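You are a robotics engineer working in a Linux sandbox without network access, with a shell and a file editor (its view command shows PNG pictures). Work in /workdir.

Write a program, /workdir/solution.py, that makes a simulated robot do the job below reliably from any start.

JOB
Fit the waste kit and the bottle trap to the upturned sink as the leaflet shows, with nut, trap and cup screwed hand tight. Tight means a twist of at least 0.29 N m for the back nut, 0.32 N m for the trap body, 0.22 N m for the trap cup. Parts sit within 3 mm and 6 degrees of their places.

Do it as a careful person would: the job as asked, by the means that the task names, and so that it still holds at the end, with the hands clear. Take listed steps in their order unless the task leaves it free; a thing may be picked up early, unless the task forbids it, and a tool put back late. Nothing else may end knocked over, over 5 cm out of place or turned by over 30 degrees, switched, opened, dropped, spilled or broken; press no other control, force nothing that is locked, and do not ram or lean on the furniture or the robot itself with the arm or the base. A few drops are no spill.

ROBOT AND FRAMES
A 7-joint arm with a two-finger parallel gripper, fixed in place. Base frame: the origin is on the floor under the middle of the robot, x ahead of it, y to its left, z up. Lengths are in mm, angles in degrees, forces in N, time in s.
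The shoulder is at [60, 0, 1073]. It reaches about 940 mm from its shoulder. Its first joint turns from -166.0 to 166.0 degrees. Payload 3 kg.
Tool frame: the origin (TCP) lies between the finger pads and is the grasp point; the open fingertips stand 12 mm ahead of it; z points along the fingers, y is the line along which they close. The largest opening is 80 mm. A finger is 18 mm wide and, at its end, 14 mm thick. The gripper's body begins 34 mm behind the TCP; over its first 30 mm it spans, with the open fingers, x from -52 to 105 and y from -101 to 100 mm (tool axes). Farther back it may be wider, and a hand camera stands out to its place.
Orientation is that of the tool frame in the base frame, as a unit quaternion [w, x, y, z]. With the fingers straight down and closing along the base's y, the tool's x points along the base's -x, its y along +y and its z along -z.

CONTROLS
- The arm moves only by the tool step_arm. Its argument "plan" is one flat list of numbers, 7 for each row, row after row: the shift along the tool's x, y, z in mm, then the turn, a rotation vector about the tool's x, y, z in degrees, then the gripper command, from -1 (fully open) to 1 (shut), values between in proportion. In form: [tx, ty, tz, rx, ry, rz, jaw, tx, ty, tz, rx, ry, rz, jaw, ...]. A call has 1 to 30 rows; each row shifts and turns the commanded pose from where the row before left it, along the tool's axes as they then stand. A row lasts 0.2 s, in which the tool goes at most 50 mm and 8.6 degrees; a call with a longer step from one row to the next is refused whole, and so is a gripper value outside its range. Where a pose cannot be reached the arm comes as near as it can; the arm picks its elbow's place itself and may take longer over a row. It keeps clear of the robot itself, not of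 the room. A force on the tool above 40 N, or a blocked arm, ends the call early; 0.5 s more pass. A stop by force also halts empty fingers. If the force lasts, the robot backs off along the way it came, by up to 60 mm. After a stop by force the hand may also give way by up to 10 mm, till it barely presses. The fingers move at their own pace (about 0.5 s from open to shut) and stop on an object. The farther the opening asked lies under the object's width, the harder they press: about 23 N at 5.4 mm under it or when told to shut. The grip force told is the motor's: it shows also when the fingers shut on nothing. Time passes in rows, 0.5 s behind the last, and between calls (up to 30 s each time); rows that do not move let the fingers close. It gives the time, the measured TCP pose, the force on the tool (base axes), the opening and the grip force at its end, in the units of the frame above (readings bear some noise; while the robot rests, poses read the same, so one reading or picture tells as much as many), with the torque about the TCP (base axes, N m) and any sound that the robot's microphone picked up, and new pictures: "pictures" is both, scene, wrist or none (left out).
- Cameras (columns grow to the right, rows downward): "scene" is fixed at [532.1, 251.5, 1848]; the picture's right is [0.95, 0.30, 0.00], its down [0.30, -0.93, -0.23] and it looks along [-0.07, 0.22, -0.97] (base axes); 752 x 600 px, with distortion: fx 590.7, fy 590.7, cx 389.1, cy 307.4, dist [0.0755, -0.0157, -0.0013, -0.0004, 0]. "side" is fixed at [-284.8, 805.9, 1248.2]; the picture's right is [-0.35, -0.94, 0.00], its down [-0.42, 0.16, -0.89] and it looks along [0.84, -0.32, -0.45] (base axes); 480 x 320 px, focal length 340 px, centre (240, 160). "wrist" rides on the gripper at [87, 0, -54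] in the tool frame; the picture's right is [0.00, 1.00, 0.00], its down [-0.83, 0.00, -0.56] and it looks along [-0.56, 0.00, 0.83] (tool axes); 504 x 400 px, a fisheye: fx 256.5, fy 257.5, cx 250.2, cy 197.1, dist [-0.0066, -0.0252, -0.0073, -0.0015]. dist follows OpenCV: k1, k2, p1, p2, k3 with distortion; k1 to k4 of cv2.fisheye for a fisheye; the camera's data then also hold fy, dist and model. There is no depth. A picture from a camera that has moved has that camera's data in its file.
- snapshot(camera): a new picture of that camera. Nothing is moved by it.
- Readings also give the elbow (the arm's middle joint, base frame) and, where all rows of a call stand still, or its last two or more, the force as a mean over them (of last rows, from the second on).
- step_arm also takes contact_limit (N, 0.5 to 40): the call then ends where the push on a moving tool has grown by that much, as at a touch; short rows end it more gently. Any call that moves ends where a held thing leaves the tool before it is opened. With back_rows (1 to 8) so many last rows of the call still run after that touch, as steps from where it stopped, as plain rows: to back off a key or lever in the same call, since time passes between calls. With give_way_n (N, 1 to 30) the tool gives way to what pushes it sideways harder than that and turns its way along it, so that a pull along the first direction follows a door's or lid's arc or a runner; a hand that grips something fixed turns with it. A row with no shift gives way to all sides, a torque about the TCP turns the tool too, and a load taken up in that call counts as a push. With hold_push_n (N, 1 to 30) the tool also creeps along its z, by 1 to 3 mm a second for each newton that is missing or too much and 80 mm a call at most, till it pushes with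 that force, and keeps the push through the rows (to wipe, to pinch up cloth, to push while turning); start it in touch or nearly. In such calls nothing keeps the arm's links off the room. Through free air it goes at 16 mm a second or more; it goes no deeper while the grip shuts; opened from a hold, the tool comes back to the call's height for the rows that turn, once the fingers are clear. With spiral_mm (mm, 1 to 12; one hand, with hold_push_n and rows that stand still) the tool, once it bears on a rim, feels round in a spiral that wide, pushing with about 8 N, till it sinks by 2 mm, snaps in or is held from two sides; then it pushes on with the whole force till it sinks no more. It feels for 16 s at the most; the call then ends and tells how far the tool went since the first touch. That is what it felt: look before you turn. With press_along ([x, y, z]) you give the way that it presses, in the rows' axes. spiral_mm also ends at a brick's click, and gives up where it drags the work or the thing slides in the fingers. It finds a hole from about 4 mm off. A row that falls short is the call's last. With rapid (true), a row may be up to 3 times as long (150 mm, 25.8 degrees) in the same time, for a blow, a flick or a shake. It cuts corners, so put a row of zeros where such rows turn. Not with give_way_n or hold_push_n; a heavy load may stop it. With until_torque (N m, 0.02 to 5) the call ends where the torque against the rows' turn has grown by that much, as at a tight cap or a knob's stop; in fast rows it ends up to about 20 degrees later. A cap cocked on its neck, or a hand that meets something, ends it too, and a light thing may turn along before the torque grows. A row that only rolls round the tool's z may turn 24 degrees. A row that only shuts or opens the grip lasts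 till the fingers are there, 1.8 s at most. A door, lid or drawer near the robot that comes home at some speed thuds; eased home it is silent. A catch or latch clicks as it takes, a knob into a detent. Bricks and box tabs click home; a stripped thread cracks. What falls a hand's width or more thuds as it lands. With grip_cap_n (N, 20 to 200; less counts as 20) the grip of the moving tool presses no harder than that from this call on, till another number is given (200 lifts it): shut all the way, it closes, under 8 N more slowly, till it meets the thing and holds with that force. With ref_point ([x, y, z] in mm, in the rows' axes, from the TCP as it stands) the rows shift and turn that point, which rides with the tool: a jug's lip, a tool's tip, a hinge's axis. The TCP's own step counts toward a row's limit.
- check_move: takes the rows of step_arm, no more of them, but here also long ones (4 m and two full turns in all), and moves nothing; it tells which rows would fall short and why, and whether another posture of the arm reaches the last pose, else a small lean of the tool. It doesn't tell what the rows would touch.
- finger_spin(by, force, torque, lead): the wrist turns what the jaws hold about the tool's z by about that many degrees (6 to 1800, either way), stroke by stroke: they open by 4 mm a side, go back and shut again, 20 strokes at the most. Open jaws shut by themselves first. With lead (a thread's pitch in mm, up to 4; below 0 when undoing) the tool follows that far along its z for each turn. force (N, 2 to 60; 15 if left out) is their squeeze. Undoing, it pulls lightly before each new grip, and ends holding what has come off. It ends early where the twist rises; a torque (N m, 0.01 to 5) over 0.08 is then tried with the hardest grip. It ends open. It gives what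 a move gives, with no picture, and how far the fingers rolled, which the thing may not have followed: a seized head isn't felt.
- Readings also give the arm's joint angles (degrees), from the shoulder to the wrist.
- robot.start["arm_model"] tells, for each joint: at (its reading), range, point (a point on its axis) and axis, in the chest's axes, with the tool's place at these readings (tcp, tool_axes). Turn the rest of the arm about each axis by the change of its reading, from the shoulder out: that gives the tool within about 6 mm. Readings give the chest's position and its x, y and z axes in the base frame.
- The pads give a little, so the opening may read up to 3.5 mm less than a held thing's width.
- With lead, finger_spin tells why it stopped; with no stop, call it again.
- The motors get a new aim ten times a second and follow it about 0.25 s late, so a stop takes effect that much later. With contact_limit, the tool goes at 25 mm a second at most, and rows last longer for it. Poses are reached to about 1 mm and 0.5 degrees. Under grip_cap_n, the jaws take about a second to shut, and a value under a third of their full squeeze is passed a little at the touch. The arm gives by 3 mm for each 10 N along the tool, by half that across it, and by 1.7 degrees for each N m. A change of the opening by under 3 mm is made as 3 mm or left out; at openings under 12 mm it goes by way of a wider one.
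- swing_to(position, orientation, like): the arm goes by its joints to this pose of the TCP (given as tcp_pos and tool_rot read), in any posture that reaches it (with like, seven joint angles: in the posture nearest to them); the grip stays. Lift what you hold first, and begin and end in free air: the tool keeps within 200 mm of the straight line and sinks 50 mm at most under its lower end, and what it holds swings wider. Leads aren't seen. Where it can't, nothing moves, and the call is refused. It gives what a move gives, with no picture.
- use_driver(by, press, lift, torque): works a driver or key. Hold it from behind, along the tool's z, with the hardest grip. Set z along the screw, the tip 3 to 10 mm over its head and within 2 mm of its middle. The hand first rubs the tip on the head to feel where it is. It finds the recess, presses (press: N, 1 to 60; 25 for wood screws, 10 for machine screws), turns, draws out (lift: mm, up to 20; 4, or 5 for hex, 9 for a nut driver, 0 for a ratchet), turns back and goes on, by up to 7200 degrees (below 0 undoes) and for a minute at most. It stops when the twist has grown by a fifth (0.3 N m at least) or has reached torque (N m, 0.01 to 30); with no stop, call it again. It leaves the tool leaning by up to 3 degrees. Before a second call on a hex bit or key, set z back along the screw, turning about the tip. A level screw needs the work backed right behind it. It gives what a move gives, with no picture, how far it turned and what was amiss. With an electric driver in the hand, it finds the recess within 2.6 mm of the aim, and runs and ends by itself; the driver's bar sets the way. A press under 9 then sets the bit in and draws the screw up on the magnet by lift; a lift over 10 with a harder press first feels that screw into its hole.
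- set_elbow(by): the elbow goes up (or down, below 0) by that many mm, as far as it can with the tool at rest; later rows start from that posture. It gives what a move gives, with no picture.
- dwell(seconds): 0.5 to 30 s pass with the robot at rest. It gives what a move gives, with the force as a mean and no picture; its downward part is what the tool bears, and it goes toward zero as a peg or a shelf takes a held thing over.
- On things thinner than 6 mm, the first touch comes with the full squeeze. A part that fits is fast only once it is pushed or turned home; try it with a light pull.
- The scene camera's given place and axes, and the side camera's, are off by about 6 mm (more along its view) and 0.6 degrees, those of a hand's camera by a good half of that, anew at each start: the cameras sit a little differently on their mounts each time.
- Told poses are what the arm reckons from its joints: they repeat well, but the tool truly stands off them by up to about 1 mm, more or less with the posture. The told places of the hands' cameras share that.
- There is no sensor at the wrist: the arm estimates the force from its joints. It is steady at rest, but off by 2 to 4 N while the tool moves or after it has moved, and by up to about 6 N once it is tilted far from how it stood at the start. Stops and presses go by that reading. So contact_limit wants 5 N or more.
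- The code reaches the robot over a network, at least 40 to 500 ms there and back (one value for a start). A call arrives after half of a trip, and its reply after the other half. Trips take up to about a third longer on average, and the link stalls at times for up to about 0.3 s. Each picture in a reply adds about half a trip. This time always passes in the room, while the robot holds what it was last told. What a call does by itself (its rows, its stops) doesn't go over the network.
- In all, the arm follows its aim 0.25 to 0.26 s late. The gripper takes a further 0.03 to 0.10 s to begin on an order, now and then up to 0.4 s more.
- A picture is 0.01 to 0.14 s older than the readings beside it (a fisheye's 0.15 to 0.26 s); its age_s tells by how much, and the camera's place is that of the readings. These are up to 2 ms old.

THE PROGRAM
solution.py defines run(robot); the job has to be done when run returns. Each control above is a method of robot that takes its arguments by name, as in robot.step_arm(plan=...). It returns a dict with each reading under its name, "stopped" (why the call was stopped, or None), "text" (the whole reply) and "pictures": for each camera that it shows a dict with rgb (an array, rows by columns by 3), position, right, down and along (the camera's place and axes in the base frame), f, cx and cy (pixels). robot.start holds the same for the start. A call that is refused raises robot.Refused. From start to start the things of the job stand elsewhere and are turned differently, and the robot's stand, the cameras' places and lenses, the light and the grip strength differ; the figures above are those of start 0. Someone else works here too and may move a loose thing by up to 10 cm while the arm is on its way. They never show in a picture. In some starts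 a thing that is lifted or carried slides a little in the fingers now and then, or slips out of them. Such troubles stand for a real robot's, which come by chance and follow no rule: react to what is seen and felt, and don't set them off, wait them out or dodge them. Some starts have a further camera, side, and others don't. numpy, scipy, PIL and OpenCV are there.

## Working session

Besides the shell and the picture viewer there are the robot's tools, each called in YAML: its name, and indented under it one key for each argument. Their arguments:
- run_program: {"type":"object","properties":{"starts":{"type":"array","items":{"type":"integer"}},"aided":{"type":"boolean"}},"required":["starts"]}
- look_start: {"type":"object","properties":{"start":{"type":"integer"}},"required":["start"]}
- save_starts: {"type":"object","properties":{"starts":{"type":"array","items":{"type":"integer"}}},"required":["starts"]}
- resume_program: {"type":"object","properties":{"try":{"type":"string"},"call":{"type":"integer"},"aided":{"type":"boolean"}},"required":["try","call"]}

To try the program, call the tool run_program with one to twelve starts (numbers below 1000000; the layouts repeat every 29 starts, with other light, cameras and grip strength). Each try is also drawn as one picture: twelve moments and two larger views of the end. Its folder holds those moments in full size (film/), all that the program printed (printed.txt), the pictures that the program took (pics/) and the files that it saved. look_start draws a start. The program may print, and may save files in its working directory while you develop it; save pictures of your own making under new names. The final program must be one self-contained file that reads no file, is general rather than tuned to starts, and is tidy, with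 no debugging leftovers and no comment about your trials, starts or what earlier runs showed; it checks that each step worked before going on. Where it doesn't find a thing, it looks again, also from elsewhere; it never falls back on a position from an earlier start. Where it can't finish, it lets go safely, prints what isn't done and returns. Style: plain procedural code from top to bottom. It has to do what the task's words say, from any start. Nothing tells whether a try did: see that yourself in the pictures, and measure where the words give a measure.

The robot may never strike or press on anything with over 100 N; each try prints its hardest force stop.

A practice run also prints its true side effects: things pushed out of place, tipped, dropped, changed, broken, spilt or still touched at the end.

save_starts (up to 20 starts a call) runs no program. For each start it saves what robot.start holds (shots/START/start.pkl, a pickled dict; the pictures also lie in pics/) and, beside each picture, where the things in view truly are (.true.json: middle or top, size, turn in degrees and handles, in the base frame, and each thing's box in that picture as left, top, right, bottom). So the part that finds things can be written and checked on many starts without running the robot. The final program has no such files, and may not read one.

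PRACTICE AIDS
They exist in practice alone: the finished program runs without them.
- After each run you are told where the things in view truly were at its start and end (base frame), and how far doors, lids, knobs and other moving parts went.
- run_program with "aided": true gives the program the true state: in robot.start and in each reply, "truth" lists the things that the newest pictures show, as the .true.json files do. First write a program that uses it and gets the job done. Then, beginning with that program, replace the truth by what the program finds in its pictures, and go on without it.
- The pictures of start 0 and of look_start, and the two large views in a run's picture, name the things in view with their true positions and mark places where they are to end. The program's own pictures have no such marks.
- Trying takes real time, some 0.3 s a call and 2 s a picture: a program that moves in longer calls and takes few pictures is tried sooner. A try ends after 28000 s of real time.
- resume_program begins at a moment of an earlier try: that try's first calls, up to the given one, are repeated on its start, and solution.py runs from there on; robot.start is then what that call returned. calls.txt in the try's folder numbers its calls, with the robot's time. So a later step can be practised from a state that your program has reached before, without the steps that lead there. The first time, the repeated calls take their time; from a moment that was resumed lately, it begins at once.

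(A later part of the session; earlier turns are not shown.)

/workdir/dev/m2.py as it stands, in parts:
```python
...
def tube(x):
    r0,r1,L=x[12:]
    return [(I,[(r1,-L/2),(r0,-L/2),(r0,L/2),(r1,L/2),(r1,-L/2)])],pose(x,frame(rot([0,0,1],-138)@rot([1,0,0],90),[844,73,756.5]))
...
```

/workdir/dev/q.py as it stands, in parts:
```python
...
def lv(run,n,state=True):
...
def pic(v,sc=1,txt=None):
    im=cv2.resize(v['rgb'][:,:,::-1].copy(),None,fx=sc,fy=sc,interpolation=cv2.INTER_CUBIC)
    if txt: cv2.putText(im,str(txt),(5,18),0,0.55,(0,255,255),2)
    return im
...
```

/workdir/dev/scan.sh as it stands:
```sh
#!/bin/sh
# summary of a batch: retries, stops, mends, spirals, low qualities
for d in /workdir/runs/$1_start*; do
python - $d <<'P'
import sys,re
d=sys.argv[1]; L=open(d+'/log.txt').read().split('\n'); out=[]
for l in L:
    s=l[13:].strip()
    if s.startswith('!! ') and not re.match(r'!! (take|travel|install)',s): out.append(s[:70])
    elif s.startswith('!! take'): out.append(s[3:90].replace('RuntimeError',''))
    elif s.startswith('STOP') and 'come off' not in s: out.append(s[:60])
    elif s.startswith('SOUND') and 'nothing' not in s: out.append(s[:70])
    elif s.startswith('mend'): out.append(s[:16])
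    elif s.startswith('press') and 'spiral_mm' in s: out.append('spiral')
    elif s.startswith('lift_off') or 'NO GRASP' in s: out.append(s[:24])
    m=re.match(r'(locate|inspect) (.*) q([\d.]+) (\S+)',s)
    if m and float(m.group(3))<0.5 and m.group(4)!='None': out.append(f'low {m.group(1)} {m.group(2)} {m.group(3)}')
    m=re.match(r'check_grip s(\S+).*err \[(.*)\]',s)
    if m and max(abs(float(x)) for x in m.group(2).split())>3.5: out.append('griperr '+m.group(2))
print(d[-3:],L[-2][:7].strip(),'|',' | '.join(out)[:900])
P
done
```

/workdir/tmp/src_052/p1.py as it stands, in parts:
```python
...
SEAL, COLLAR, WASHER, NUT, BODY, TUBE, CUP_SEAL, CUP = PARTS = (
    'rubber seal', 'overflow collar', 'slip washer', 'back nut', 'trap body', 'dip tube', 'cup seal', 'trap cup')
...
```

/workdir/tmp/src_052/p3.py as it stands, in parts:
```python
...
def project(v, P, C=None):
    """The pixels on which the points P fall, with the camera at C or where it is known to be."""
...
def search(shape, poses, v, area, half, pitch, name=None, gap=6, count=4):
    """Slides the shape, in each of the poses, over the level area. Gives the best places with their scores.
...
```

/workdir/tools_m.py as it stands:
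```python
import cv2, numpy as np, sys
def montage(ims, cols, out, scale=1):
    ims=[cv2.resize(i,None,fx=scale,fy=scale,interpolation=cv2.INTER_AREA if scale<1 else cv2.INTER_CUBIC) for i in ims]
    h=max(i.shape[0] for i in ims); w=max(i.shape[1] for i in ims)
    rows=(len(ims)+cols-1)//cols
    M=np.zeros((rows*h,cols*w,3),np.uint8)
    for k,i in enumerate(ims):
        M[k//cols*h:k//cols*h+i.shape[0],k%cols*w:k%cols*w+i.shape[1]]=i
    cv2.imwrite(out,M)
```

run_program:
  starts: [259,260,261,262,263,264,265,266,267,268,270,271]
  aided: true

```text
start 259: the program ran to its end; ended at 1018 s after 343 calls; force stops 0; side effects: none; picture: runs/054_start259/film.png
truly, at the start (base frame, mm): rubber seal middle [184.0, 622.0, 762.0], turned -45.0 degrees; overflow collar middle [110.0, 806.0, 762.0], turned -45.0 degrees; slip washer middle [254.0, 693.0, 762.0], turned -45.0 degrees; dip tube middle [621.0, 185.0, 789.0], turned -116.0 degrees; cup seal middle [544.0, 262.0, 762.0], turned -45.0 degrees; back nut middle [190.0, 480.0, 759.0], turned -141.0 degrees; trap body middle [684.0, 378.0, 780.0], turned -136.0 degrees; trap cup middle [759.0, 334.0, 777.0], turned 113.0 degrees; upturned sink middle [426.0, 507.0, 835.0], turned -45.0 degrees; sink kit board middle [403.0, 488.0, 750.0], turned -45.0 degrees
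truly, at the end (base frame, mm): rubber seal middle [424.0, 510.0, 861.0], turned 15.0 degrees; overflow collar middle [438.0, 496.0, 873.0], turned -45.0 degrees; dip tube middle [424.0, 509.0, 974.0], turned -62.0 degrees; cup seal middle [425.0, 509.0, 980.0], turned 9.0 degrees; back nut middle [425.0, 509.0, 894.0], turned -27.0 degrees; trap body middle [436.0, 498.0, 946.0], turned -46.0 degrees; trap cup middle [425.0, 509.0, 1007.0], turned 110.0 degrees

start 260: the program ran to its end; ended at 1157 s after 366 calls; force stops 0; side effects: none; picture: runs/054_start260/film.png
truly, at the start (base frame, mm): rubber seal middle [290.0, 587.0, 762.0], turned -45.0 degrees; overflow collar middle [252.0, 787.0, 762.0], turned -110.0 degrees; slip washer middle [360.0, 658.0, 762.0], turned -45.0 degrees; dip tube middle [851.0, 282.0, 789.0], turned 69.0 degrees; cup seal middle [650.0, 227.0, 762.0], turned -45.0 degrees; back nut middle [214.0, 534.0, 759.0], turned -138.0 degrees; trap body middle [754.0, 60.0, 776.0], turned 31.0 degrees; trap cup middle [744.0, 194.0, 777.0], turned -148.0 degrees
truly, at the end (base frame, mm): rubber seal middle [530.0, 474.0, 861.0], turned -157.0 degrees; overflow collar middle [543.0, 461.0, 873.0], turned -46.0 degrees; slip washer middle [530.0, 475.0, 885.0], turned -163.0 degrees; dip tube middle [530.0, 475.0, 974.0], turned 37.0 degrees; cup seal middle [531.0, 474.0, 980.0], turned 73.0 degrees; back nut middle [530.0, 474.0, 894.0], turned -25.0 degrees; trap body middle [541.0, 463.0, 946.0], turned -46.0 degrees; trap cup middle [530.0, 474.0, 1007.0], turned -27.0 degrees

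start 261: the program ran to its end; ended at 1031 s after 338 calls; force stops 0; side effects: none; picture: runs/054_start261/film.png
truly, at the start (base frame, mm): rubber seal middle [255.0, 693.0, 762.0], turned -45.0 degrees; overflow collar middle [185.0, 622.0, 762.0], turned 120.0 degrees; slip washer middle [325.0, 764.0, 762.0], turned -45.0 degrees; dip tube middle [793.0, 285.0, 789.0], turned 2.0 degrees; cup seal middle [615.0, 332.0, 762.0], turned -45.0 degrees; back nut middle [322.0, 480.0, 758.0], turned 58.0 degrees; trap body middle [722.0, 459.0, 780.0], turned -138.0 degrees; trap cup middle [708.0, 176.0, 777.0], turned 0.0 degrees
truly, at the end (base frame, mm): rubber seal middle [493.0, 580.0, 861.0], turned 18.0 degrees; overflow collar middle [507.0, 567.0, 873.0], turned -45.0 degrees; slip washer middle [494.0, 578.0, 885.0], turned -21.0 degrees; dip tube middle [494.0, 579.0, 974.0], turned 58.0 degrees; cup seal middle [494.0, 579.0, 980.0], turned 10.0 degrees; back nut middle [494.0, 579.0, 894.0], turned -158.0 degrees; trap body middle [505.0, 568.0, 946.0], turned -45.0 degrees; trap cup middle [494.0, 579.0, 1007.0], turned 1.0 degrees

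start 262: the program ran to its end; ended at 1135 s after 388 calls; force stops 0; side effects: none; picture: runs/054_start262/film.png
truly, at the start (base frame, mm): rubber seal middle [219.0, 587.0, 762.0], turned -45.0 degrees; overflow collar middle [236.0, 767.0, 762.0], turned -157.0 degrees; slip washer middle [290.0, 658.0, 762.0], turned -45.0 degrees; dip tube middle [691.0, 149.0, 789.0], turned -145.0 degrees; cup seal middle [580.0, 227.0, 762.0], turned -45.0 degrees; back nut middle [357.0, 755.0, 759.0], turned -141.0 degrees; trap body middle [736.0, 361.0, 779.0], turned -169.0 degrees; trap cup middle [655.0, 67.0, 777.0], turned -157.0 degrees; upturned sink middle [462.0, 472.0, 835.0], turned -45.0 degrees
truly, at the end (base frame, mm): rubber seal middle [459.0, 473.0, 861.0], turned -162.0 degrees; overflow collar middle [471.0, 460.0, 873.0], turned -44.0 degrees; slip washer middle [459.0, 473.0, 885.0], turned -143.0 degrees; dip tube middle [458.0, 473.0, 974.0], turned -21.0 degrees; cup seal middle [458.0, 473.0, 980.0], turned 13.0 degrees; back nut middle [458.0, 473.0, 894.0], turned -116.0 degrees; trap body middle [469.0, 462.0, 946.0], turned -45.0 degrees; trap cup middle [458.0, 473.0, 1007.0], turned -38.0 degrees
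trap body: stopped in row 5: the held thing left the tool; the commanded pose is now the measured one

start 263: the program ran to its end; ended at 1284 s after 391 calls; force stops 0; side effects: none; picture: runs/054_start263/film.png
truly, at the start (base frame, mm): rubber seal middle [148.0, 516.0, 762.0], turned -45.0 degrees; overflow collar middle [176.0, 734.0, 762.0], turned 133.0 degrees; slip washer middle [219.0, 587.0, 762.0], turned -45.0 degrees; dip tube middle [541.0, 36.0, 789.0], turned -105.0 degrees; cup seal middle [509.0, 156.0, 762.0], turned -45.0 degrees; back nut middle [149.0, 393.0, 759.0], turned -121.0 degrees; trap body middle [718.0, 253.0, 778.0], turned -9.0 degrees; trap cup middle [378.0, 158.0, 777.0], turned 129.0 degrees; upturned sink middle [391.0, 401.0, 835.0], turned -45.0 degrees
truly, at the end (base frame, mm): rubber seal middle [388.0, 403.0, 861.0], turned -160.0 degrees; overflow collar middle [401.0, 390.0, 873.0], turned -44.0 degrees; slip washer middle [388.0, 403.0, 885.0], turned -166.0 degrees; dip tube middle [388.0, 403.0, 974.0], turned 15.0 degrees; cup seal middle [388.0, 403.0, 980.0], turned 17.0 degrees; back nut middle [388.0, 403.0, 894.0], turned -71.0 degrees; trap body middle [399.0, 392.0, 946.0], turned -46.0 degrees; trap cup middle [388.0, 403.0, 1007.0], turned -138.0 degrees
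overflow collar: the overflow collar is no longer where it was

start 264: the program ran to its end; ended at 1024 s after 332 calls; force stops 0; side effects: none; picture: runs/054_start264/film.png
truly, at the start (base frame, mm): rubber seal middle [290.0, 446.0, 762.0], turned -45.0 degrees; overflow collar middle [240.0, 636.0, 762.0], turned 0.0 degrees; slip washer middle [360.0, 516.0, 762.0], turned -45.0 degrees; dip tube middle [768.0, 14.0, 789.0], turned 63.0 degrees; cup seal middle [651.0, 85.0, 762.0], turned -45.0 degrees; back nut middle [160.0, 490.0, 759.0], turned -2.0 degrees; trap body middle [811.0, 222.0, 776.0], turned 30.0 degrees; trap cup middle [730.0, -58.0, 777.0], turned 29.0 degrees; upturned sink middle [533.0, 330.0, 835.0], turned -45.0 degrees; sink kit board middle [509.0, 311.0, 750.0], turned -45.0 degrees
truly, at the end (base frame, mm): rubber seal middle [528.0, 332.0, 861.0], turned 13.0 degrees; overflow collar middle [541.0, 319.0, 873.0], turned -45.0 degrees; slip washer middle [528.0, 332.0, 885.0], turned 15.0 degrees; dip tube middle [527.0, 332.0, 974.0], turned 91.0 degrees; cup seal middle [527.0, 333.0, 980.0], turned -19.0 degrees; back nut middle [527.0, 332.0, 894.0], turned 22.0 degrees; trap body middle [539.0, 321.0, 946.0], turned -45.0 degrees; trap cup middle [528.0, 332.0, 1007.0], turned 60.0 degrees

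start 265: the program ran to its end; ended at 1104 s after 332 calls; force stops 0; side effects: none; picture: runs/054_start265/film.png
truly, at the start (base frame, mm): rubber seal middle [255.0, 622.0, 762.0], turned -45.0 degrees; overflow collar middle [225.0, 771.0, 762.0], turned 33.0 degrees; slip washer middle [325.0, 693.0, 762.0], turned -45.0 degrees; dip tube middle [542.0, 216.0, 789.0], turned 64.0 degrees; cup seal middle [615.0, 262.0, 762.0], turned -45.0 degrees; back nut middle [123.0, 694.0, 759.0], turned -5.0 degrees; trap body middle [832.0, 268.0, 779.0], turned -158.0 degrees; trap cup middle [718.0, 288.0, 777.0], turned 44.0 degrees; upturned sink middle [497.0, 507.0, 835.0], turned -45.0 degrees; sink kit board middle [474.0, 488.0, 750.0], turned -45.0 degrees
truly, at the end (base frame, mm): rubber seal middle [493.0, 507.0, 861.0], turned 17.0 degrees; overflow collar middle [507.0, 494.0, 873.0], turned -46.0 degrees; slip washer middle [493.0, 507.0, 885.0], turned -161.0 degrees; dip tube middle [494.0, 507.0, 974.0], turned -176.0 degrees; cup seal middle [494.0, 507.0, 980.0], turned 15.0 degrees; back nut middle [493.0, 507.0, 894.0], turned -72.0 degrees; trap body middle [505.0, 496.0, 946.0], turned -46.0 degrees; trap cup middle [493.0, 507.0, 1007.0], turned 166.0 degrees

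start 266: the program ran to its end; ended at 999 s after 320 calls; force stops 0; side effects: none; picture: runs/054_start266/film.png
truly, at the start (base frame, mm): rubber seal middle [184.0, 622.0, 762.0], turned -45.0 degrees; overflow collar middle [141.0, 810.0, 762.0], turned 114.0 degrees; slip washer middle [255.0, 693.0, 762.0], turned -45.0 degrees; dip tube middle [742.0, 368.0, 789.0], turned 133.0 degrees; cup seal middle [544.0, 262.0, 762.0], turned -45.0 degrees; back nut middle [39.0, 657.0, 759.0], turned 128.0 degrees; trap body middle [808.0, 255.0, 776.0], turned -53.0 degrees; trap cup middle [667.0, 210.0, 777.0], turned 61.0 degrees; upturned sink middle [427.0, 507.0, 835.0], turned -45.0 degrees
truly, at the end (base frame, mm): rubber seal middle [425.0, 508.0, 861.0], turned 15.0 degrees; overflow collar middle [437.0, 495.0, 873.0], turned -45.0 degrees; slip washer middle [425.0, 507.0, 885.0], turned -161.0 degrees; dip tube middle [425.0, 508.0, 974.0], turned -163.0 degrees; cup seal middle [425.0, 508.0, 980.0], turned 43.0 degrees; back nut middle [425.0, 508.0, 894.0], turned 120.0 degrees; trap body middle [436.0, 497.0, 946.0], turned -44.0 degrees; trap cup middle [425.0, 508.0, 1007.0], turned 122.0 degrees

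start 267: the program ran to its end; ended at 1088 s after 392 calls; force stops 0; side effects: none; picture: runs/054_start267/film.png
truly, at the start (base frame, mm): rubber seal middle [219.0, 587.0, 762.0], turned -45.0 degrees; overflow collar middle [222.0, 817.0, 762.0], turned -158.0 degrees; slip washer middle [290.0, 658.0, 762.0], turned -45.0 degrees; dip tube middle [692.0, 160.0, 789.0], turned -57.0 degrees; cup seal middle [580.0, 226.0, 762.0], turned -45.0 degrees; back nut middle [147.0, 710.0, 759.0], turned 45.0 degrees; trap body middle [748.0, 268.0, 780.0], turned -164.0 degrees; trap cup middle [605.0, 127.0, 777.0], turned 52.0 degrees; upturned sink middle [462.0, 471.0, 835.0], turned -45.0 degrees; sink kit board middle [438.0, 453.0, 750.0], turned -45.0 degrees
truly, at the end (base frame, mm): rubber seal middle [458.0, 473.0, 861.0], turned 10.0 degrees; overflow collar middle [470.0, 460.0, 873.0], turned -45.0 degrees; slip washer middle [458.0, 472.0, 885.0], turned -165.0 degrees; dip tube middle [458.0, 473.0, 974.0], turned 63.0 degrees; cup seal middle [459.0, 473.0, 980.0], turned -3.0 degrees; back nut middle [458.0, 472.0, 894.0], turned -54.0 degrees; trap body middle [469.0, 461.0, 946.0], turned -46.0 degrees; trap cup middle [458.0, 472.0, 1007.0], turned 173.0 degrees

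start 268: the program ran to its end; ended at 1280 s after 400 calls; force stops 0; side effects: none; picture: runs/054_start268/film.png
truly, at the start (base frame, mm): rubber seal middle [219.0, 587.0, 762.0], turned -45.0 degrees; overflow collar middle [183.0, 768.0, 762.0], turned 175.0 degrees; slip washer middle [290.0, 658.0, 762.0], turned -45.0 degrees; dip tube middle [563.0, 127.0, 789.0], turned 152.0 degrees; cup seal middle [580.0, 226.0, 762.0], turned -45.0 degrees; back nut middle [108.0, 617.0, 759.0], turned 70.0 degrees; trap body middle [785.0, 363.0, 773.0], turned -34.0 degrees; trap cup middle [764.0, 165.0, 777.0], turned -130.0 degrees; upturned sink middle [462.0, 471.0, 835.0], turned -45.0 degrees; sink kit board middle [438.0, 453.0, 750.0], turned -45.0 degrees
truly, at the end (base frame, mm): rubber seal middle [460.0, 475.0, 861.0], turned 10.0 degrees; overflow collar middle [473.0, 461.0, 873.0], turned -45.0 degrees; slip washer middle [461.0, 475.0, 885.0], turned -165.0 degrees; dip tube middle [461.0, 474.0, 974.0], turned -93.0 degrees; cup seal middle [461.0, 473.0, 980.0], turned 8.0 degrees; back nut middle [461.0, 474.0, 894.0], turned 42.0 degrees; trap body middle [472.0, 463.0, 946.0], turned -45.0 degrees; trap cup middle [461.0, 474.0, 1007.0], turned -14.0 degrees

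start 270: the program ran to its end; ended at 990 s after 329 calls; force stops 0; side effects: none; picture: runs/054_start270/film.png
truly, at the start (base frame, mm): rubber seal middle [254.0, 693.0, 762.0], turned -45.0 degrees; overflow collar middle [165.0, 651.0, 762.0], turned -17.0 degrees; slip washer middle [325.0, 764.0, 762.0], turned -45.0 degrees; dip tube middle [701.0, 347.0, 789.0], turned 4.0 degrees; cup seal middle [615.0, 333.0, 762.0], turned -45.0 degrees; back nut middle [128.0, 779.0, 759.0], turned 157.0 degrees; trap body middle [664.0, 247.0, 780.0], turned 25.0 degrees; trap cup middle [746.0, 187.0, 773.0], turned -126.0 degrees
truly, at the end (base frame, mm): rubber seal middle [495.0, 581.0, 861.0], turned -170.0 degrees; overflow collar middle [507.0, 567.0, 873.0], turned -45.0 degrees; slip washer middle [495.0, 581.0, 885.0], turned 12.0 degrees; dip tube middle [495.0, 580.0, 974.0], turned -27.0 degrees; cup seal middle [494.0, 581.0, 980.0], turned 14.0 degrees; back nut middle [494.0, 580.0, 894.0], turned 57.0 degrees; trap body middle [505.0, 569.0, 946.0], turned -46.0 degrees; trap cup middle [494.0, 580.0, 1007.0], turned -63.0 degrees

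start 271: the program ran to its end; ended at 1102 s after 379 calls; force stops 0; side effects: none; picture: runs/054_start271/film.png
truly, at the start (base frame, mm): rubber seal middle [184.0, 622.0, 762.0], turned -45.0 degrees; overflow collar middle [88.0, 597.0, 762.0], turned -40.0 degrees; slip washer middle [254.0, 693.0, 762.0], turned -45.0 degrees; dip tube middle [598.0, 351.0, 789.0], turned -31.0 degrees; cup seal middle [544.0, 262.0, 762.0], turned -45.0 degrees; back nut middle [261.0, 851.0, 759.0], turned 72.0 degrees; trap body middle [744.0, 388.0, 771.0], turned -141.0 degrees; trap cup middle [568.0, 104.0, 777.0], turned -59.0 degrees; upturned sink middle [426.0, 507.0, 835.0], turned -45.0 degrees; sink kit board middle [403.0, 488.0, 750.0], turned -45.0 degrees
truly, at the end (base frame, mm): rubber seal middle [426.0, 509.0, 861.0], turned 22.0 degrees; overflow collar middle [438.0, 496.0, 873.0], turned -45.0 degrees; dip tube middle [425.0, 509.0, 974.0], turned -69.0 degrees; cup seal middle [425.0, 509.0, 980.0], turned 13.0 degrees; back nut middle [425.0, 509.0, 894.0], turned 34.0 degrees; trap body middle [436.0, 498.0, 946.0], turned -43.0 degrees; trap cup middle [425.0, 509.0, 1007.0], turned 2.0 degrees
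```

```bash
cd /workdir; dev/scan.sh 054; for s in 259 271; do grep "inspect slip washer" runs/054_start$s/log.txt | cut -c1-160; done; cat runs/054_start259/printed.txt | head -20
```

```text
259 1018 | 
260 1157 | mend back nut v4 | mend trap body v
261 1031 | 
262 1135 | mend rubber seal | STOP stopped in row 5: the held thing left the tool; the com
263 1284 | take overflow collar:  the overflow collar is no longer where it was q 0.76
264 1024 | mend rubber seal
265 1103 | 
266 999 | 
267 1088 | mend rubber seal | mend cup seal v8
268 1280 | mend rubber seal | mend slip washer | mend back nut v6
270 990 | mend trap body v
271 1102 | mend rubber seal
   322 c136   inspect slip washer q0.78 [ 0.1 -0.1 33.3] h0.0 l0.4 TRUE [424.0, 509.0, 885.0] y-168.0 t0 v44
   370 c158   inspect slip washer q0.73 [-0.2  0.3 32.9] h0.0 l0.4 TRUE [424.0, 510.0, 885.0] y-167.0 t0 v45
```

```bash
cd /workdir && grep -h SOUND runs/0[3-5]*/log.txt | cut -c14-120 | sort | uniq -c | sort -rn | head -8; grep -n "locate dip tube" runs/053_start269/log.txt runs/053_start254/log.txt | cut -c1-170; grep -h "inspect dip tube" runs/0[45]*/log.txt | grep -v None | grep -o " t[0-9]* " | sort | uniq -c; cat > tmp/a1.py <<'E'
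exec(open('/workdir/dev/q.py').read())
import re
ims=[]
for run in ('053_start269','053_start254'):
    L=open(f'/workdir/runs/{run}/log.txt').read()
    n=int(re.search(r'locate dip tube.* v(\d+)',L).group(1))
    m=int(re.search(r'plan dip tube.* v(\d+)',L).group(1))
    for k in (n-1,n,m+1):
        v=lv(run,k); t=v['truth'][TUBE]
        x,y=project(v,np.array(t['centre'],float)).astype(int)
        im=pic(v,4); c=im[max(0,4*y-300):4*y+300,max(0,4*x-300):4*x+300]
        ims.append(cv2.resize(c,(600,600)))
cv2.imwrite('/workdir/tmp/a1.png',np.vstack([np.hstack(ims[:3]),np.hstack(ims[3:6])]))
f=cv2.imread('/workdir/runs/037_start179/film.png'); cv2.imwrite('/workdir/tmp/a2.png',cv2.resize(f[600:,:640],None,fx=2,fy=2))
E
python tmp/a1.py
```

```text
     13    SOUND ['heard: thud']
      9     SOUND ['heard: thud']
      3    SOUND ['heard: thud, thud']
      1     SOUND ['heard: thud, thud, thud, thud']
runs/053_start269/log.txt:7:   113 c38    locate dip tube q0.87 [835.  354.9 756.1] h-46.2 l89.2 err [-0.  -0.1  0.1] y133.0 t90 v17
runs/053_start269/log.txt:45:   365 c146   locate dip tube q0.76 [834.8 354.5 755.6] h133.4 l90.4 err [-0.2 -0.5 -0.4] y133.0 t90 v52
runs/053_start269/log.txt:120:   970 c327   locate dip tube q0.74 [835.1 353.2 756.5] h-47.1 l90.3 err [ 0.1 -0.8 -0.5] y133.0 t90 v96
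runs/053_start269/log.txt:130:  1040 c357   locate dip tube q0.96 [197.7 523.3 789.5] h-44.9 l0.0 err [0.7 0.3 0.5] y176.0 t180 v105
runs/053_start254/log.txt:7:   154 c45    locate dip tube q0.75 [844.2  74.2 756.4] h-138.5 l89.4 err [ 0.2  1.2 -0.6] y-138.0 t90 v19
runs/053_start254/log.txt:101:   851 c272   locate dip tube q0.79 [177.4 686.8 789.4] h-45.1 l0.0 err [-0.6  0.8  0.4] y-44.0 t0 v73
     67  t0 
      5  t180 
```

View /workdir/tmp/a1.png

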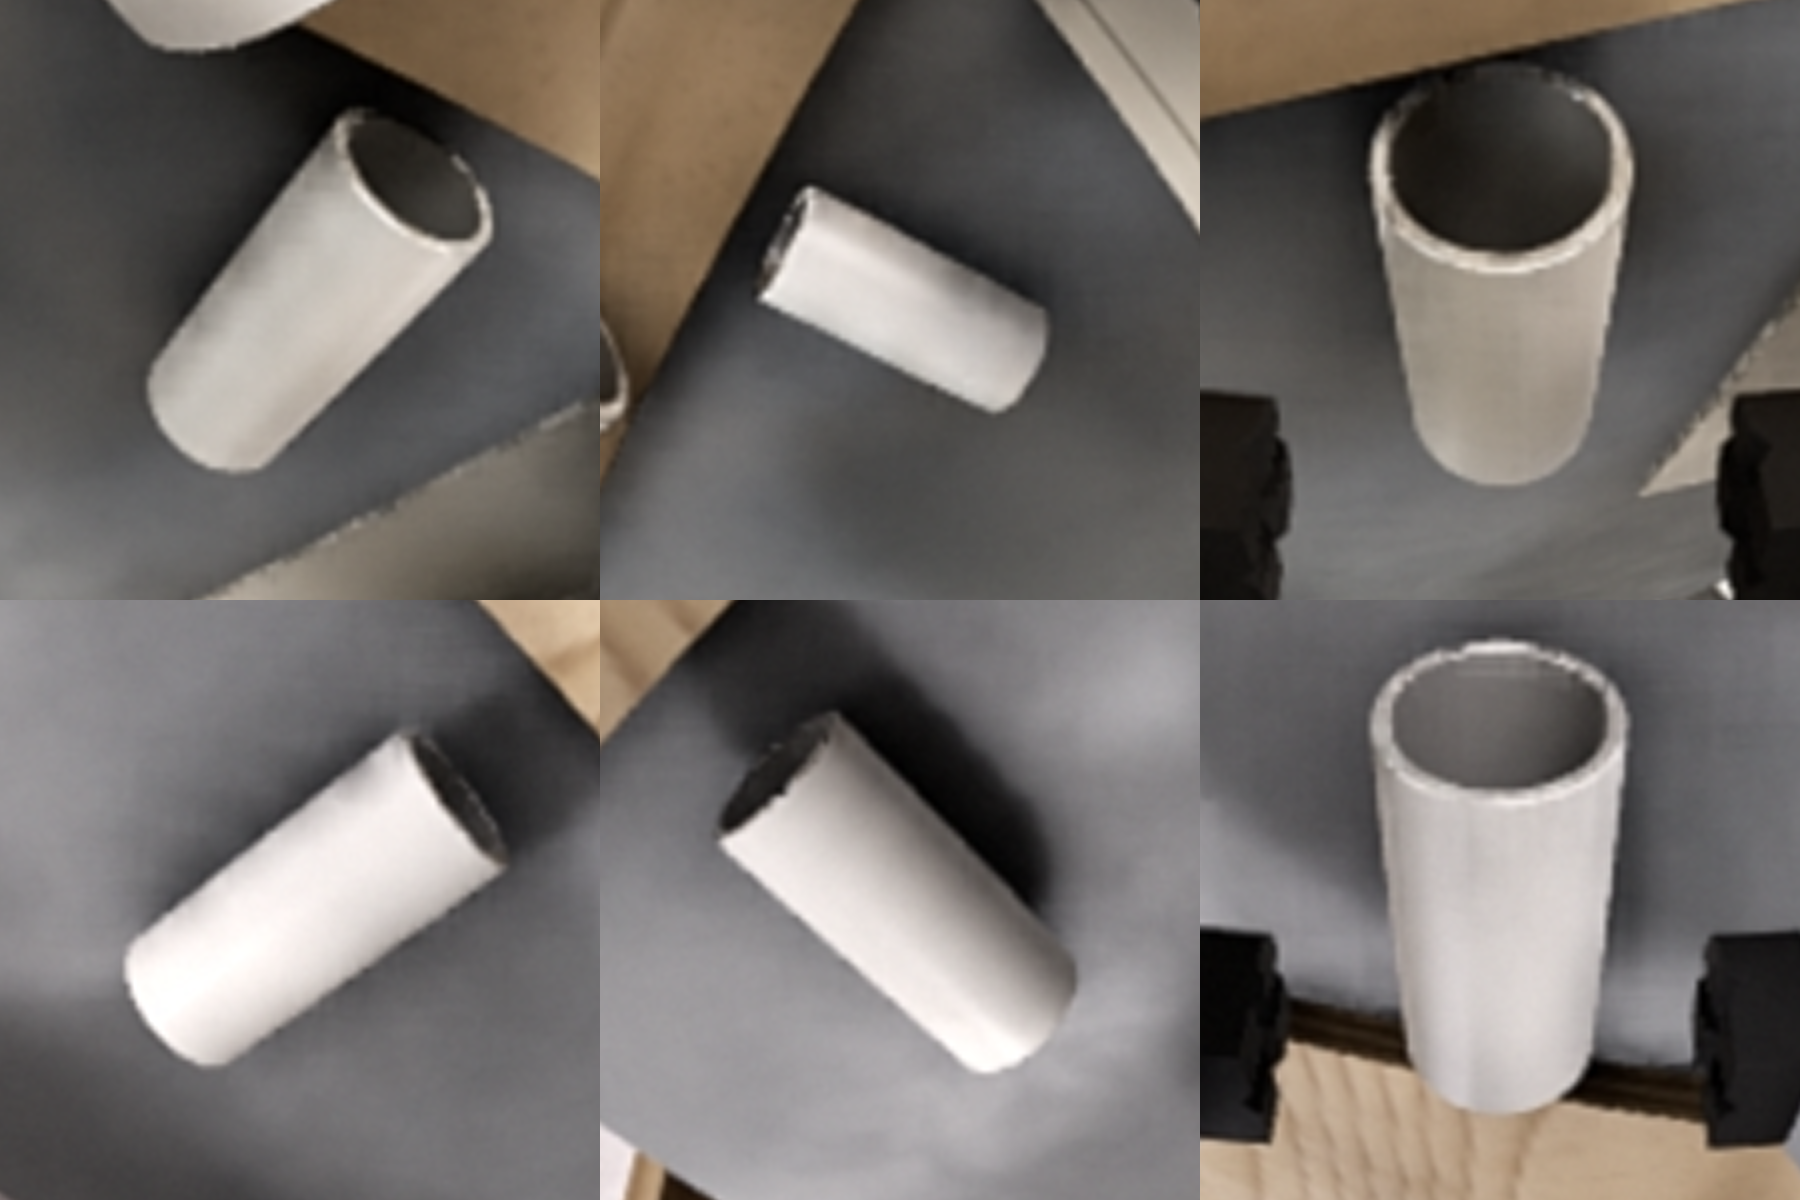

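View /workdir/tmp/a2.png

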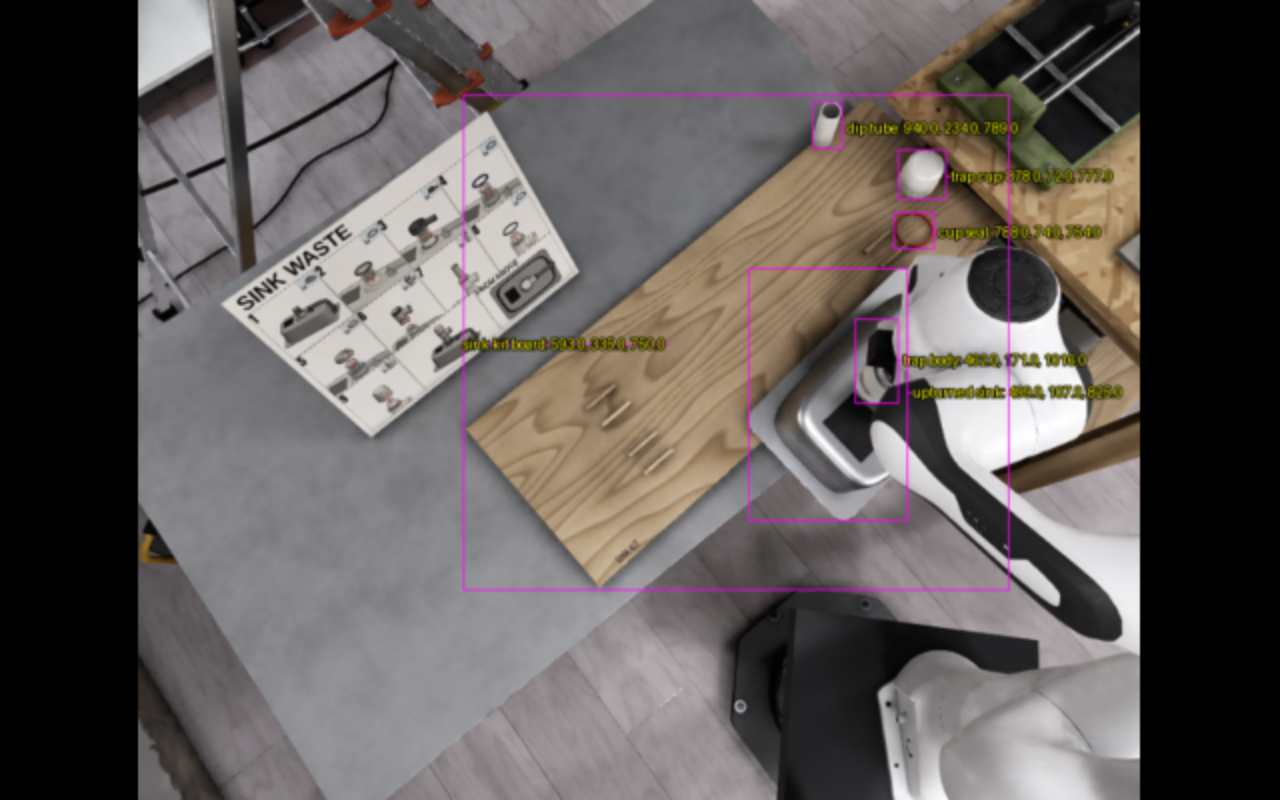

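run_program:
  starts: [272,273,274,276,277,279,280,281,282,283,284,285]
  aided: true

```text
start 272: the program ran to its end; ended at 1373 s after 478 calls; force stops 0; side effects: none; picture: runs/055_start272/film.png
truly, at the start (base frame, mm): rubber seal middle [148.0, 658.0, 762.0], turned -45.0 degrees; overflow collar middle [62.0, 829.0, 762.0], turned -35.0 degrees; slip washer middle [219.0, 728.0, 762.0], turned -45.0 degrees; dip tube middle [676.0, 211.0, 789.0], turned 133.0 degrees; cup seal middle [509.0, 297.0, 762.0], turned -45.0 degrees; back nut middle [3.0, 711.0, 759.0], turned -23.0 degrees; trap body middle [695.0, 444.0, 775.0], turned 116.0 degrees; trap cup middle [590.0, 354.0, 777.0], turned -160.0 degrees
truly, at the end (base frame, mm): rubber seal middle [390.0, 544.0, 861.0], turned 18.0 degrees; overflow collar middle [401.0, 532.0, 873.0], turned -45.0 degrees; slip washer middle [389.0, 545.0, 885.0], turned -163.0 degrees; dip tube middle [389.0, 544.0, 974.0], turned -75.0 degrees; back nut middle [389.0, 544.0, 894.0], turned 29.0 degrees; trap body middle [400.0, 533.0, 946.0], turned -45.0 degrees; trap cup middle [389.0, 544.0, 1007.0], turned 169.0 degrees
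back nut: the back nut is no longer where it was
trap body: stopped in row 4: the held thing left the tool; the commanded pose is now the measured one
dip tube: stopped in row 4: the held thing left the tool; the commanded pose is now the measured one

start 273: the program ran to its end; ended at 1070 s after 365 calls; force stops 0; side effects: none; picture: runs/055_start273/film.png
truly, at the start (base frame, mm): rubber seal middle [148.0, 516.0, 762.0], turned -45.0 degrees; overflow collar middle [199.0, 721.0, 762.0], turned -158.0 degrees; slip washer middle [219.0, 587.0, 762.0], turned -45.0 degrees; dip tube middle [748.0, 143.0, 789.0], turned -17.0 degrees; cup seal middle [509.0, 156.0, 762.0], turned -45.0 degrees; back nut middle [314.0, 670.0, 757.0], turned 164.0 degrees; trap body middle [719.0, 280.0, 775.0], turned 116.0 degrees; trap cup middle [641.0, 98.0, 777.0], turned 150.0 degrees; upturned sink middle [391.0, 401.0, 835.0], turned -45.0 degrees; sink kit board middle [368.0, 382.0, 750.0], turned -45.0 degrees
truly, at the end (base frame, mm): rubber seal middle [387.0, 401.0, 861.0], turned -160.0 degrees; overflow collar middle [400.0, 389.0, 873.0], turned -45.0 degrees; slip washer middle [387.0, 402.0, 885.0], turned -168.0 degrees; dip tube middle [388.0, 403.0, 974.0], turned 103.0 degrees; cup seal middle [387.0, 402.0, 980.0], turned 47.0 degrees; back nut middle [388.0, 402.0, 894.0], turned 38.0 degrees; trap body middle [399.0, 391.0, 946.0], turned -45.0 degrees; trap cup middle [388.0, 402.0, 1007.0], turned -87.0 degrees

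start 274: the program ran to its end; ended at 1030 s after 332 calls; force stops 0; side effects: none; picture: runs/055_start274/film.png
truly, at the start (base frame, mm): rubber seal middle [255.0, 622.0, 762.0], turned -45.0 degrees; overflow collar middle [231.0, 747.0, 762.0], turned 162.0 degrees; slip washer middle [325.0, 693.0, 762.0], turned -45.0 degrees; dip tube middle [856.0, 275.0, 789.0], turned 170.0 degrees; cup seal middle [615.0, 262.0, 762.0], turned -45.0 degrees; back nut middle [163.0, 600.0, 759.0], turned -127.0 degrees; trap body middle [742.0, 408.0, 779.0], turned 65.0 degrees; trap cup middle [767.0, 169.0, 777.0], turned 57.0 degrees
truly, at the end (base frame, mm): rubber seal middle [494.0, 508.0, 861.0], turned 14.0 degrees; overflow collar middle [508.0, 495.0, 873.0], turned -46.0 degrees; slip washer middle [494.0, 508.0, 885.0], turned -158.0 degrees; dip tube middle [495.0, 508.0, 974.0], turned 105.0 degrees; cup seal middle [495.0, 508.0, 980.0], turned 12.0 degrees; back nut middle [495.0, 508.0, 894.0], turned -137.0 degrees; trap body middle [506.0, 497.0, 946.0], turned -46.0 degrees; trap cup middle [495.0, 508.0, 1007.0], turned 177.0 degrees

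start 276: the program ran to its end; ended at 1152 s after 361 calls; force stops 0; side effects: none; picture: runs/055_start276/film.png
truly, at the start (base frame, mm): rubber seal middle [290.0, 516.0, 762.0], turned -45.0 degrees; overflow collar middle [286.0, 699.0, 762.0], turned 51.0 degrees; slip washer middle [361.0, 587.0, 762.0], turned -45.0 degrees; dip tube middle [855.0, 148.0, 789.0], turned 120.0 degrees; cup seal middle [651.0, 156.0, 762.0], turned -45.0 degrees; back nut middle [127.0, 608.0, 759.0], turned 36.0 degrees; trap body middle [760.0, 233.0, 780.0], turned 30.0 degrees; trap cup middle [748.0, 58.0, 777.0], turned -29.0 degrees; upturned sink middle [533.0, 401.0, 835.0], turned -45.0 degrees; sink kit board middle [509.0, 382.0, 750.0], turned -45.0 degrees; sink leaflet middle [661.0, 667.0, 873.0], turned -41.0 degrees
truly, at the end (base frame, mm): rubber seal middle [528.0, 402.0, 861.0], turned 15.0 degrees; overflow collar middle [541.0, 388.0, 873.0], turned -45.0 degrees; dip tube middle [529.0, 402.0, 974.0], turned 88.0 degrees; cup seal middle [529.0, 402.0, 980.0], turned -16.0 degrees; back nut middle [529.0, 402.0, 894.0], turned 0.0 degrees; trap body middle [540.0, 391.0, 946.0], turned -46.0 degrees; trap cup middle [529.0, 402.0, 1007.0], turned 90.0 degrees
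trap cup: the trap cup is no longer where it was

start 277: the program ran to its end; ended at 1001 s after 310 calls; force stops 0; side effects: none; picture: runs/055_start277/film.png
truly, at the start (base frame, mm): rubber seal middle [184.0, 622.0, 762.0], turned -45.0 degrees; overflow collar middle [31.0, 641.0, 762.0], turned -71.0 degrees; slip washer middle [254.0, 693.0, 762.0], turned -45.0 degrees; dip tube middle [378.0, 305.0, 789.0], turned 53.0 degrees; cup seal middle [544.0, 262.0, 762.0], turned -45.0 degrees; back nut middle [249.0, 422.0, 759.0], turned -117.0 degrees; trap body middle [784.0, 201.0, 772.0], turned -18.0 degrees; trap cup middle [632.0, 317.0, 777.0], turned 77.0 degrees; upturned sink middle [426.0, 507.0, 835.0], turned -45.0 degrees; sink kit board middle [403.0, 488.0, 750.0], turned -45.0 degrees
truly, at the end (base frame, mm): rubber seal middle [425.0, 508.0, 861.0], turned 21.0 degrees; overflow collar middle [438.0, 497.0, 873.0], turned -46.0 degrees; dip tube middle [425.0, 509.0, 974.0], turned 113.0 degrees; cup seal middle [425.0, 508.0, 980.0], turned 14.0 degrees; back nut middle [425.0, 509.0, 894.0], turned -35.0 degrees; trap body middle [436.0, 497.0, 946.0], turned -45.0 degrees; trap cup middle [425.0, 509.0, 1007.0], turned 48.0 degrees

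start 279: the program ran to its end; ended at 992 s after 341 calls; force stops 0; side effects: none; picture: runs/055_start279/film.png
truly, at the start (base frame, mm): rubber seal middle [290.0, 445.0, 762.0], turned -45.0 degrees; overflow collar middle [289.0, 588.0, 762.0], turned -135.0 degrees; slip washer middle [361.0, 516.0, 762.0], turned -45.0 degrees; dip tube middle [713.0, 122.0, 789.0], turned -72.0 degrees; cup seal middle [651.0, 85.0, 762.0], turned -45.0 degrees; back nut middle [137.0, 574.0, 756.0], turned 67.0 degrees; trap body middle [784.0, 201.0, 780.0], turned -168.0 degrees; trap cup middle [750.0, -44.0, 777.0], turned -119.0 degrees; upturned sink middle [533.0, 330.0, 835.0], turned -45.0 degrees; sink kit board middle [509.0, 311.0, 750.0], turned -45.0 degrees
truly, at the end (base frame, mm): rubber seal middle [531.0, 331.0, 861.0], turned 14.0 degrees; overflow collar middle [544.0, 317.0, 873.0], turned -46.0 degrees; slip washer middle [532.0, 331.0, 885.0], turned 15.0 degrees; dip tube middle [532.0, 331.0, 974.0], turned -127.0 degrees; cup seal middle [531.0, 331.0, 980.0], turned -13.0 degrees; back nut middle [531.0, 331.0, 894.0], turned 29.0 degrees; trap body middle [542.0, 320.0, 946.0], turned -46.0 degrees; trap cup middle [531.0, 331.0, 1007.0], turned -88.0 degrees

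start 280: the program ran to its end; ended at 1072 s after 313 calls; force stops 0; side effects: none; picture: runs/055_start280/film.png
truly, at the start (base frame, mm): rubber seal middle [219.0, 658.0, 762.0], turned -45.0 degrees; overflow collar middle [144.0, 806.0, 762.0], turned -44.0 degrees; slip washer middle [290.0, 728.0, 762.0], turned -45.0 degrees; dip tube middle [791.0, 316.0, 789.0], turned -127.0 degrees; cup seal middle [580.0, 297.0, 762.0], turned -45.0 degrees; back nut middle [259.0, 489.0, 759.0], turned -157.0 degrees; trap body middle [675.0, 382.0, 780.0], turned 57.0 degrees; trap cup middle [713.0, 156.0, 774.0], turned 23.0 degrees; upturned sink middle [462.0, 542.0, 835.0], turned -45.0 degrees
truly, at the end (base frame, mm): rubber seal middle [457.0, 543.0, 861.0], turned 13.0 degrees; overflow collar middle [470.0, 530.0, 873.0], turned -45.0 degrees; dip tube middle [458.0, 544.0, 974.0], turned -73.0 degrees; cup seal middle [458.0, 543.0, 980.0], turned 9.0 degrees; back nut middle [457.0, 544.0, 894.0], turned -103.0 degrees; trap body middle [468.0, 532.0, 946.0], turned -45.0 degrees; trap cup middle [457.0, 544.0, 1007.0], turned 78.0 degrees

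start 281: the program ran to its end; ended at 996 s after 329 calls; force stops 0; side effects: none; picture: runs/055_start281/film.png
truly, at the start (base frame, mm): rubber seal middle [255.0, 622.0, 762.0], turned -45.0 degrees; overflow collar middle [199.0, 804.0, 762.0], turned -44.0 degrees; slip washer middle [325.0, 693.0, 762.0], turned -45.0 degrees; dip tube middle [677.0, 148.0, 789.0], turned -96.0 degrees; cup seal middle [615.0, 262.0, 762.0], turned -45.0 degrees; back nut middle [146.0, 682.0, 759.0], turned -127.0 degrees; trap body middle [505.0, 247.0, 779.0], turned 105.0 degrees; trap cup middle [770.0, 166.0, 777.0], turned 135.0 degrees; upturned sink middle [497.0, 507.0, 835.0], turned -45.0 degrees; sink kit board middle [474.0, 488.0, 750.0], turned -45.0 degrees
truly, at the end (base frame, mm): rubber seal middle [495.0, 508.0, 861.0], turned -166.0 degrees; overflow collar middle [508.0, 496.0, 873.0], turned -46.0 degrees; slip washer middle [495.0, 509.0, 885.0], turned -159.0 degrees; dip tube middle [495.0, 509.0, 974.0], turned 18.0 degrees; cup seal middle [494.0, 509.0, 980.0], turned 8.0 degrees; back nut middle [495.0, 509.0, 894.0], turned 164.0 degrees; trap body middle [506.0, 498.0, 946.0], turned -45.0 degrees; trap cup middle [495.0, 509.0, 1007.0], turned -110.0 degrees

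start 282: the program ran to its end; ended at 986 s after 335 calls; force stops 0; side effects: none; picture: runs/055_start282/film.png
truly, at the start (base frame, mm): rubber seal middle [78.0, 587.0, 762.0], turned -45.0 degrees; overflow collar middle [58.0, 822.0, 762.0], turned -6.0 degrees; slip washer middle [148.0, 658.0, 762.0], turned -45.0 degrees; dip tube middle [513.0, 204.0, 789.0], turned -158.0 degrees; cup seal middle [438.0, 226.0, 762.0], turned -45.0 degrees; back nut middle [-69.0, 688.0, 759.0], turned -174.0 degrees; trap body middle [663.0, 308.0, 779.0], turned -51.0 degrees; trap cup middle [465.0, 90.0, 777.0], turned 35.0 degrees
truly, at the end (base frame, mm): rubber seal middle [316.0, 471.0, 861.0], turned -135.0 degrees; overflow collar middle [330.0, 457.0, 873.0], turned -45.0 degrees; slip washer middle [315.0, 472.0, 885.0], turned 25.0 degrees; dip tube middle [316.0, 470.0, 974.0], turned -96.0 degrees; back nut middle [316.0, 471.0, 894.0], turned 87.0 degrees; trap body middle [327.0, 460.0, 946.0], turned -45.0 degrees; trap cup middle [316.0, 471.0, 1007.0], turned -24.0 degrees
slip washer: stopped in row 1: the held thing left the tool; the commanded pose is now the measured one

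start 283: the program ran to its end; ended at 1112 s after 364 calls; force stops 0; side effects: none; picture: runs/055_start283/film.png
truly, at the start (base frame, mm): rubber seal middle [325.0, 622.0, 762.0], turned -45.0 degrees; overflow collar middle [273.0, 697.0, 762.0], turned 41.0 degrees; slip washer middle [396.0, 693.0, 762.0], turned -45.0 degrees; dip tube middle [844.0, 73.0, 757.0], turned -138.0 degrees; cup seal middle [686.0, 262.0, 762.0], turned -45.0 degrees; back nut middle [380.0, 447.0, 759.0], turned 180.0 degrees; trap body middle [569.0, 258.0, 779.0], turned -19.0 degrees; trap cup middle [671.0, 153.0, 777.0], turned 154.0 degrees; upturned sink middle [568.0, 507.0, 835.0], turned -45.0 degrees; sink kit board middle [544.0, 488.0, 750.0], turned -45.0 degrees
truly, at the end (base frame, mm): rubber seal middle [564.0, 507.0, 861.0], turned -170.0 degrees; overflow collar middle [577.0, 494.0, 873.0], turned -45.0 degrees; slip washer middle [564.0, 507.0, 885.0], turned -169.0 degrees; dip tube middle [564.0, 508.0, 974.0], turned -103.0 degrees; cup seal middle [564.0, 507.0, 980.0], turned 48.0 degrees; back nut middle [564.0, 507.0, 894.0], turned -127.0 degrees; trap body middle [575.0, 496.0, 946.0], turned -45.0 degrees; trap cup middle [564.0, 507.0, 1007.0], turned -142.0 degrees

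start 284: the program ran to its end; ended at 1126 s after 380 calls; force stops 0; side effects: none; picture: runs/055_start284/film.png
truly, at the start (base frame, mm): rubber seal middle [325.0, 552.0, 762.0], turned -45.0 degrees; overflow collar middle [158.0, 626.0, 762.0], turned 46.0 degrees; slip washer middle [396.0, 622.0, 762.0], turned -45.0 degrees; dip tube middle [719.0, 261.0, 789.0], turned 83.0 degrees; cup seal middle [686.0, 191.0, 762.0], turned -45.0 degrees; back nut middle [215.0, 532.0, 759.0], turned -134.0 degrees; trap body middle [915.0, 300.0, 774.0], turned -13.0 degrees; trap cup middle [798.0, 67.0, 777.0], turned 92.0 degrees
truly, at the end (base frame, mm): rubber seal middle [564.0, 440.0, 861.0], turned -167.0 degrees; overflow collar middle [578.0, 426.0, 873.0], turned -45.0 degrees; slip washer middle [564.0, 440.0, 885.0], turned 12.0 degrees; dip tube middle [565.0, 439.0, 974.0], turned 52.0 degrees; cup seal middle [564.0, 439.0, 980.0], turned -17.0 degrees; back nut middle [565.0, 439.0, 894.0], turned -54.0 degrees; trap body middle [576.0, 428.0, 946.0], turned -45.0 degrees; trap cup middle [565.0, 439.0, 1007.0], turned -146.0 degrees
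back nut: the back nut is no longer where it was

start 285: the program ran to its end; ended at 1264 s after 428 calls; force stops 0; side effects: none; picture: runs/055_start285/film.png
truly, at the start (base frame, mm): rubber seal middle [290.0, 516.0, 762.0], turned -45.0 degrees; overflow collar middle [201.0, 617.0, 762.0], turned -89.0 degrees; slip washer middle [361.0, 587.0, 762.0], turned -45.0 degrees; dip tube middle [816.0, 83.0, 789.0], turned -20.0 degrees; cup seal middle [651.0, 156.0, 762.0], turned -45.0 degrees; back nut middle [445.0, 660.0, 759.0], turned -81.0 degrees; trap body middle [766.0, 267.0, 780.0], turned 170.0 degrees; trap cup middle [907.0, 137.0, 774.0], turned -108.0 degrees
truly, at the end (base frame, mm): rubber seal middle [532.0, 402.0, 861.0], turned 22.0 degrees; overflow collar middle [544.0, 389.0, 873.0], turned -46.0 degrees; slip washer middle [531.0, 403.0, 885.0], turned 21.0 degrees; dip tube middle [531.0, 401.0, 974.0], turned 97.0 degrees; cup seal middle [531.0, 402.0, 980.0], turned 21.0 degrees; back nut middle [531.0, 402.0, 894.0], turned 157.0 degrees; trap body middle [542.0, 390.0, 946.0], turned -45.0 degrees; trap cup middle [531.0, 402.0, 1007.0], turned -46.0 degrees
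back nut: the back nut is no longer where it was
```

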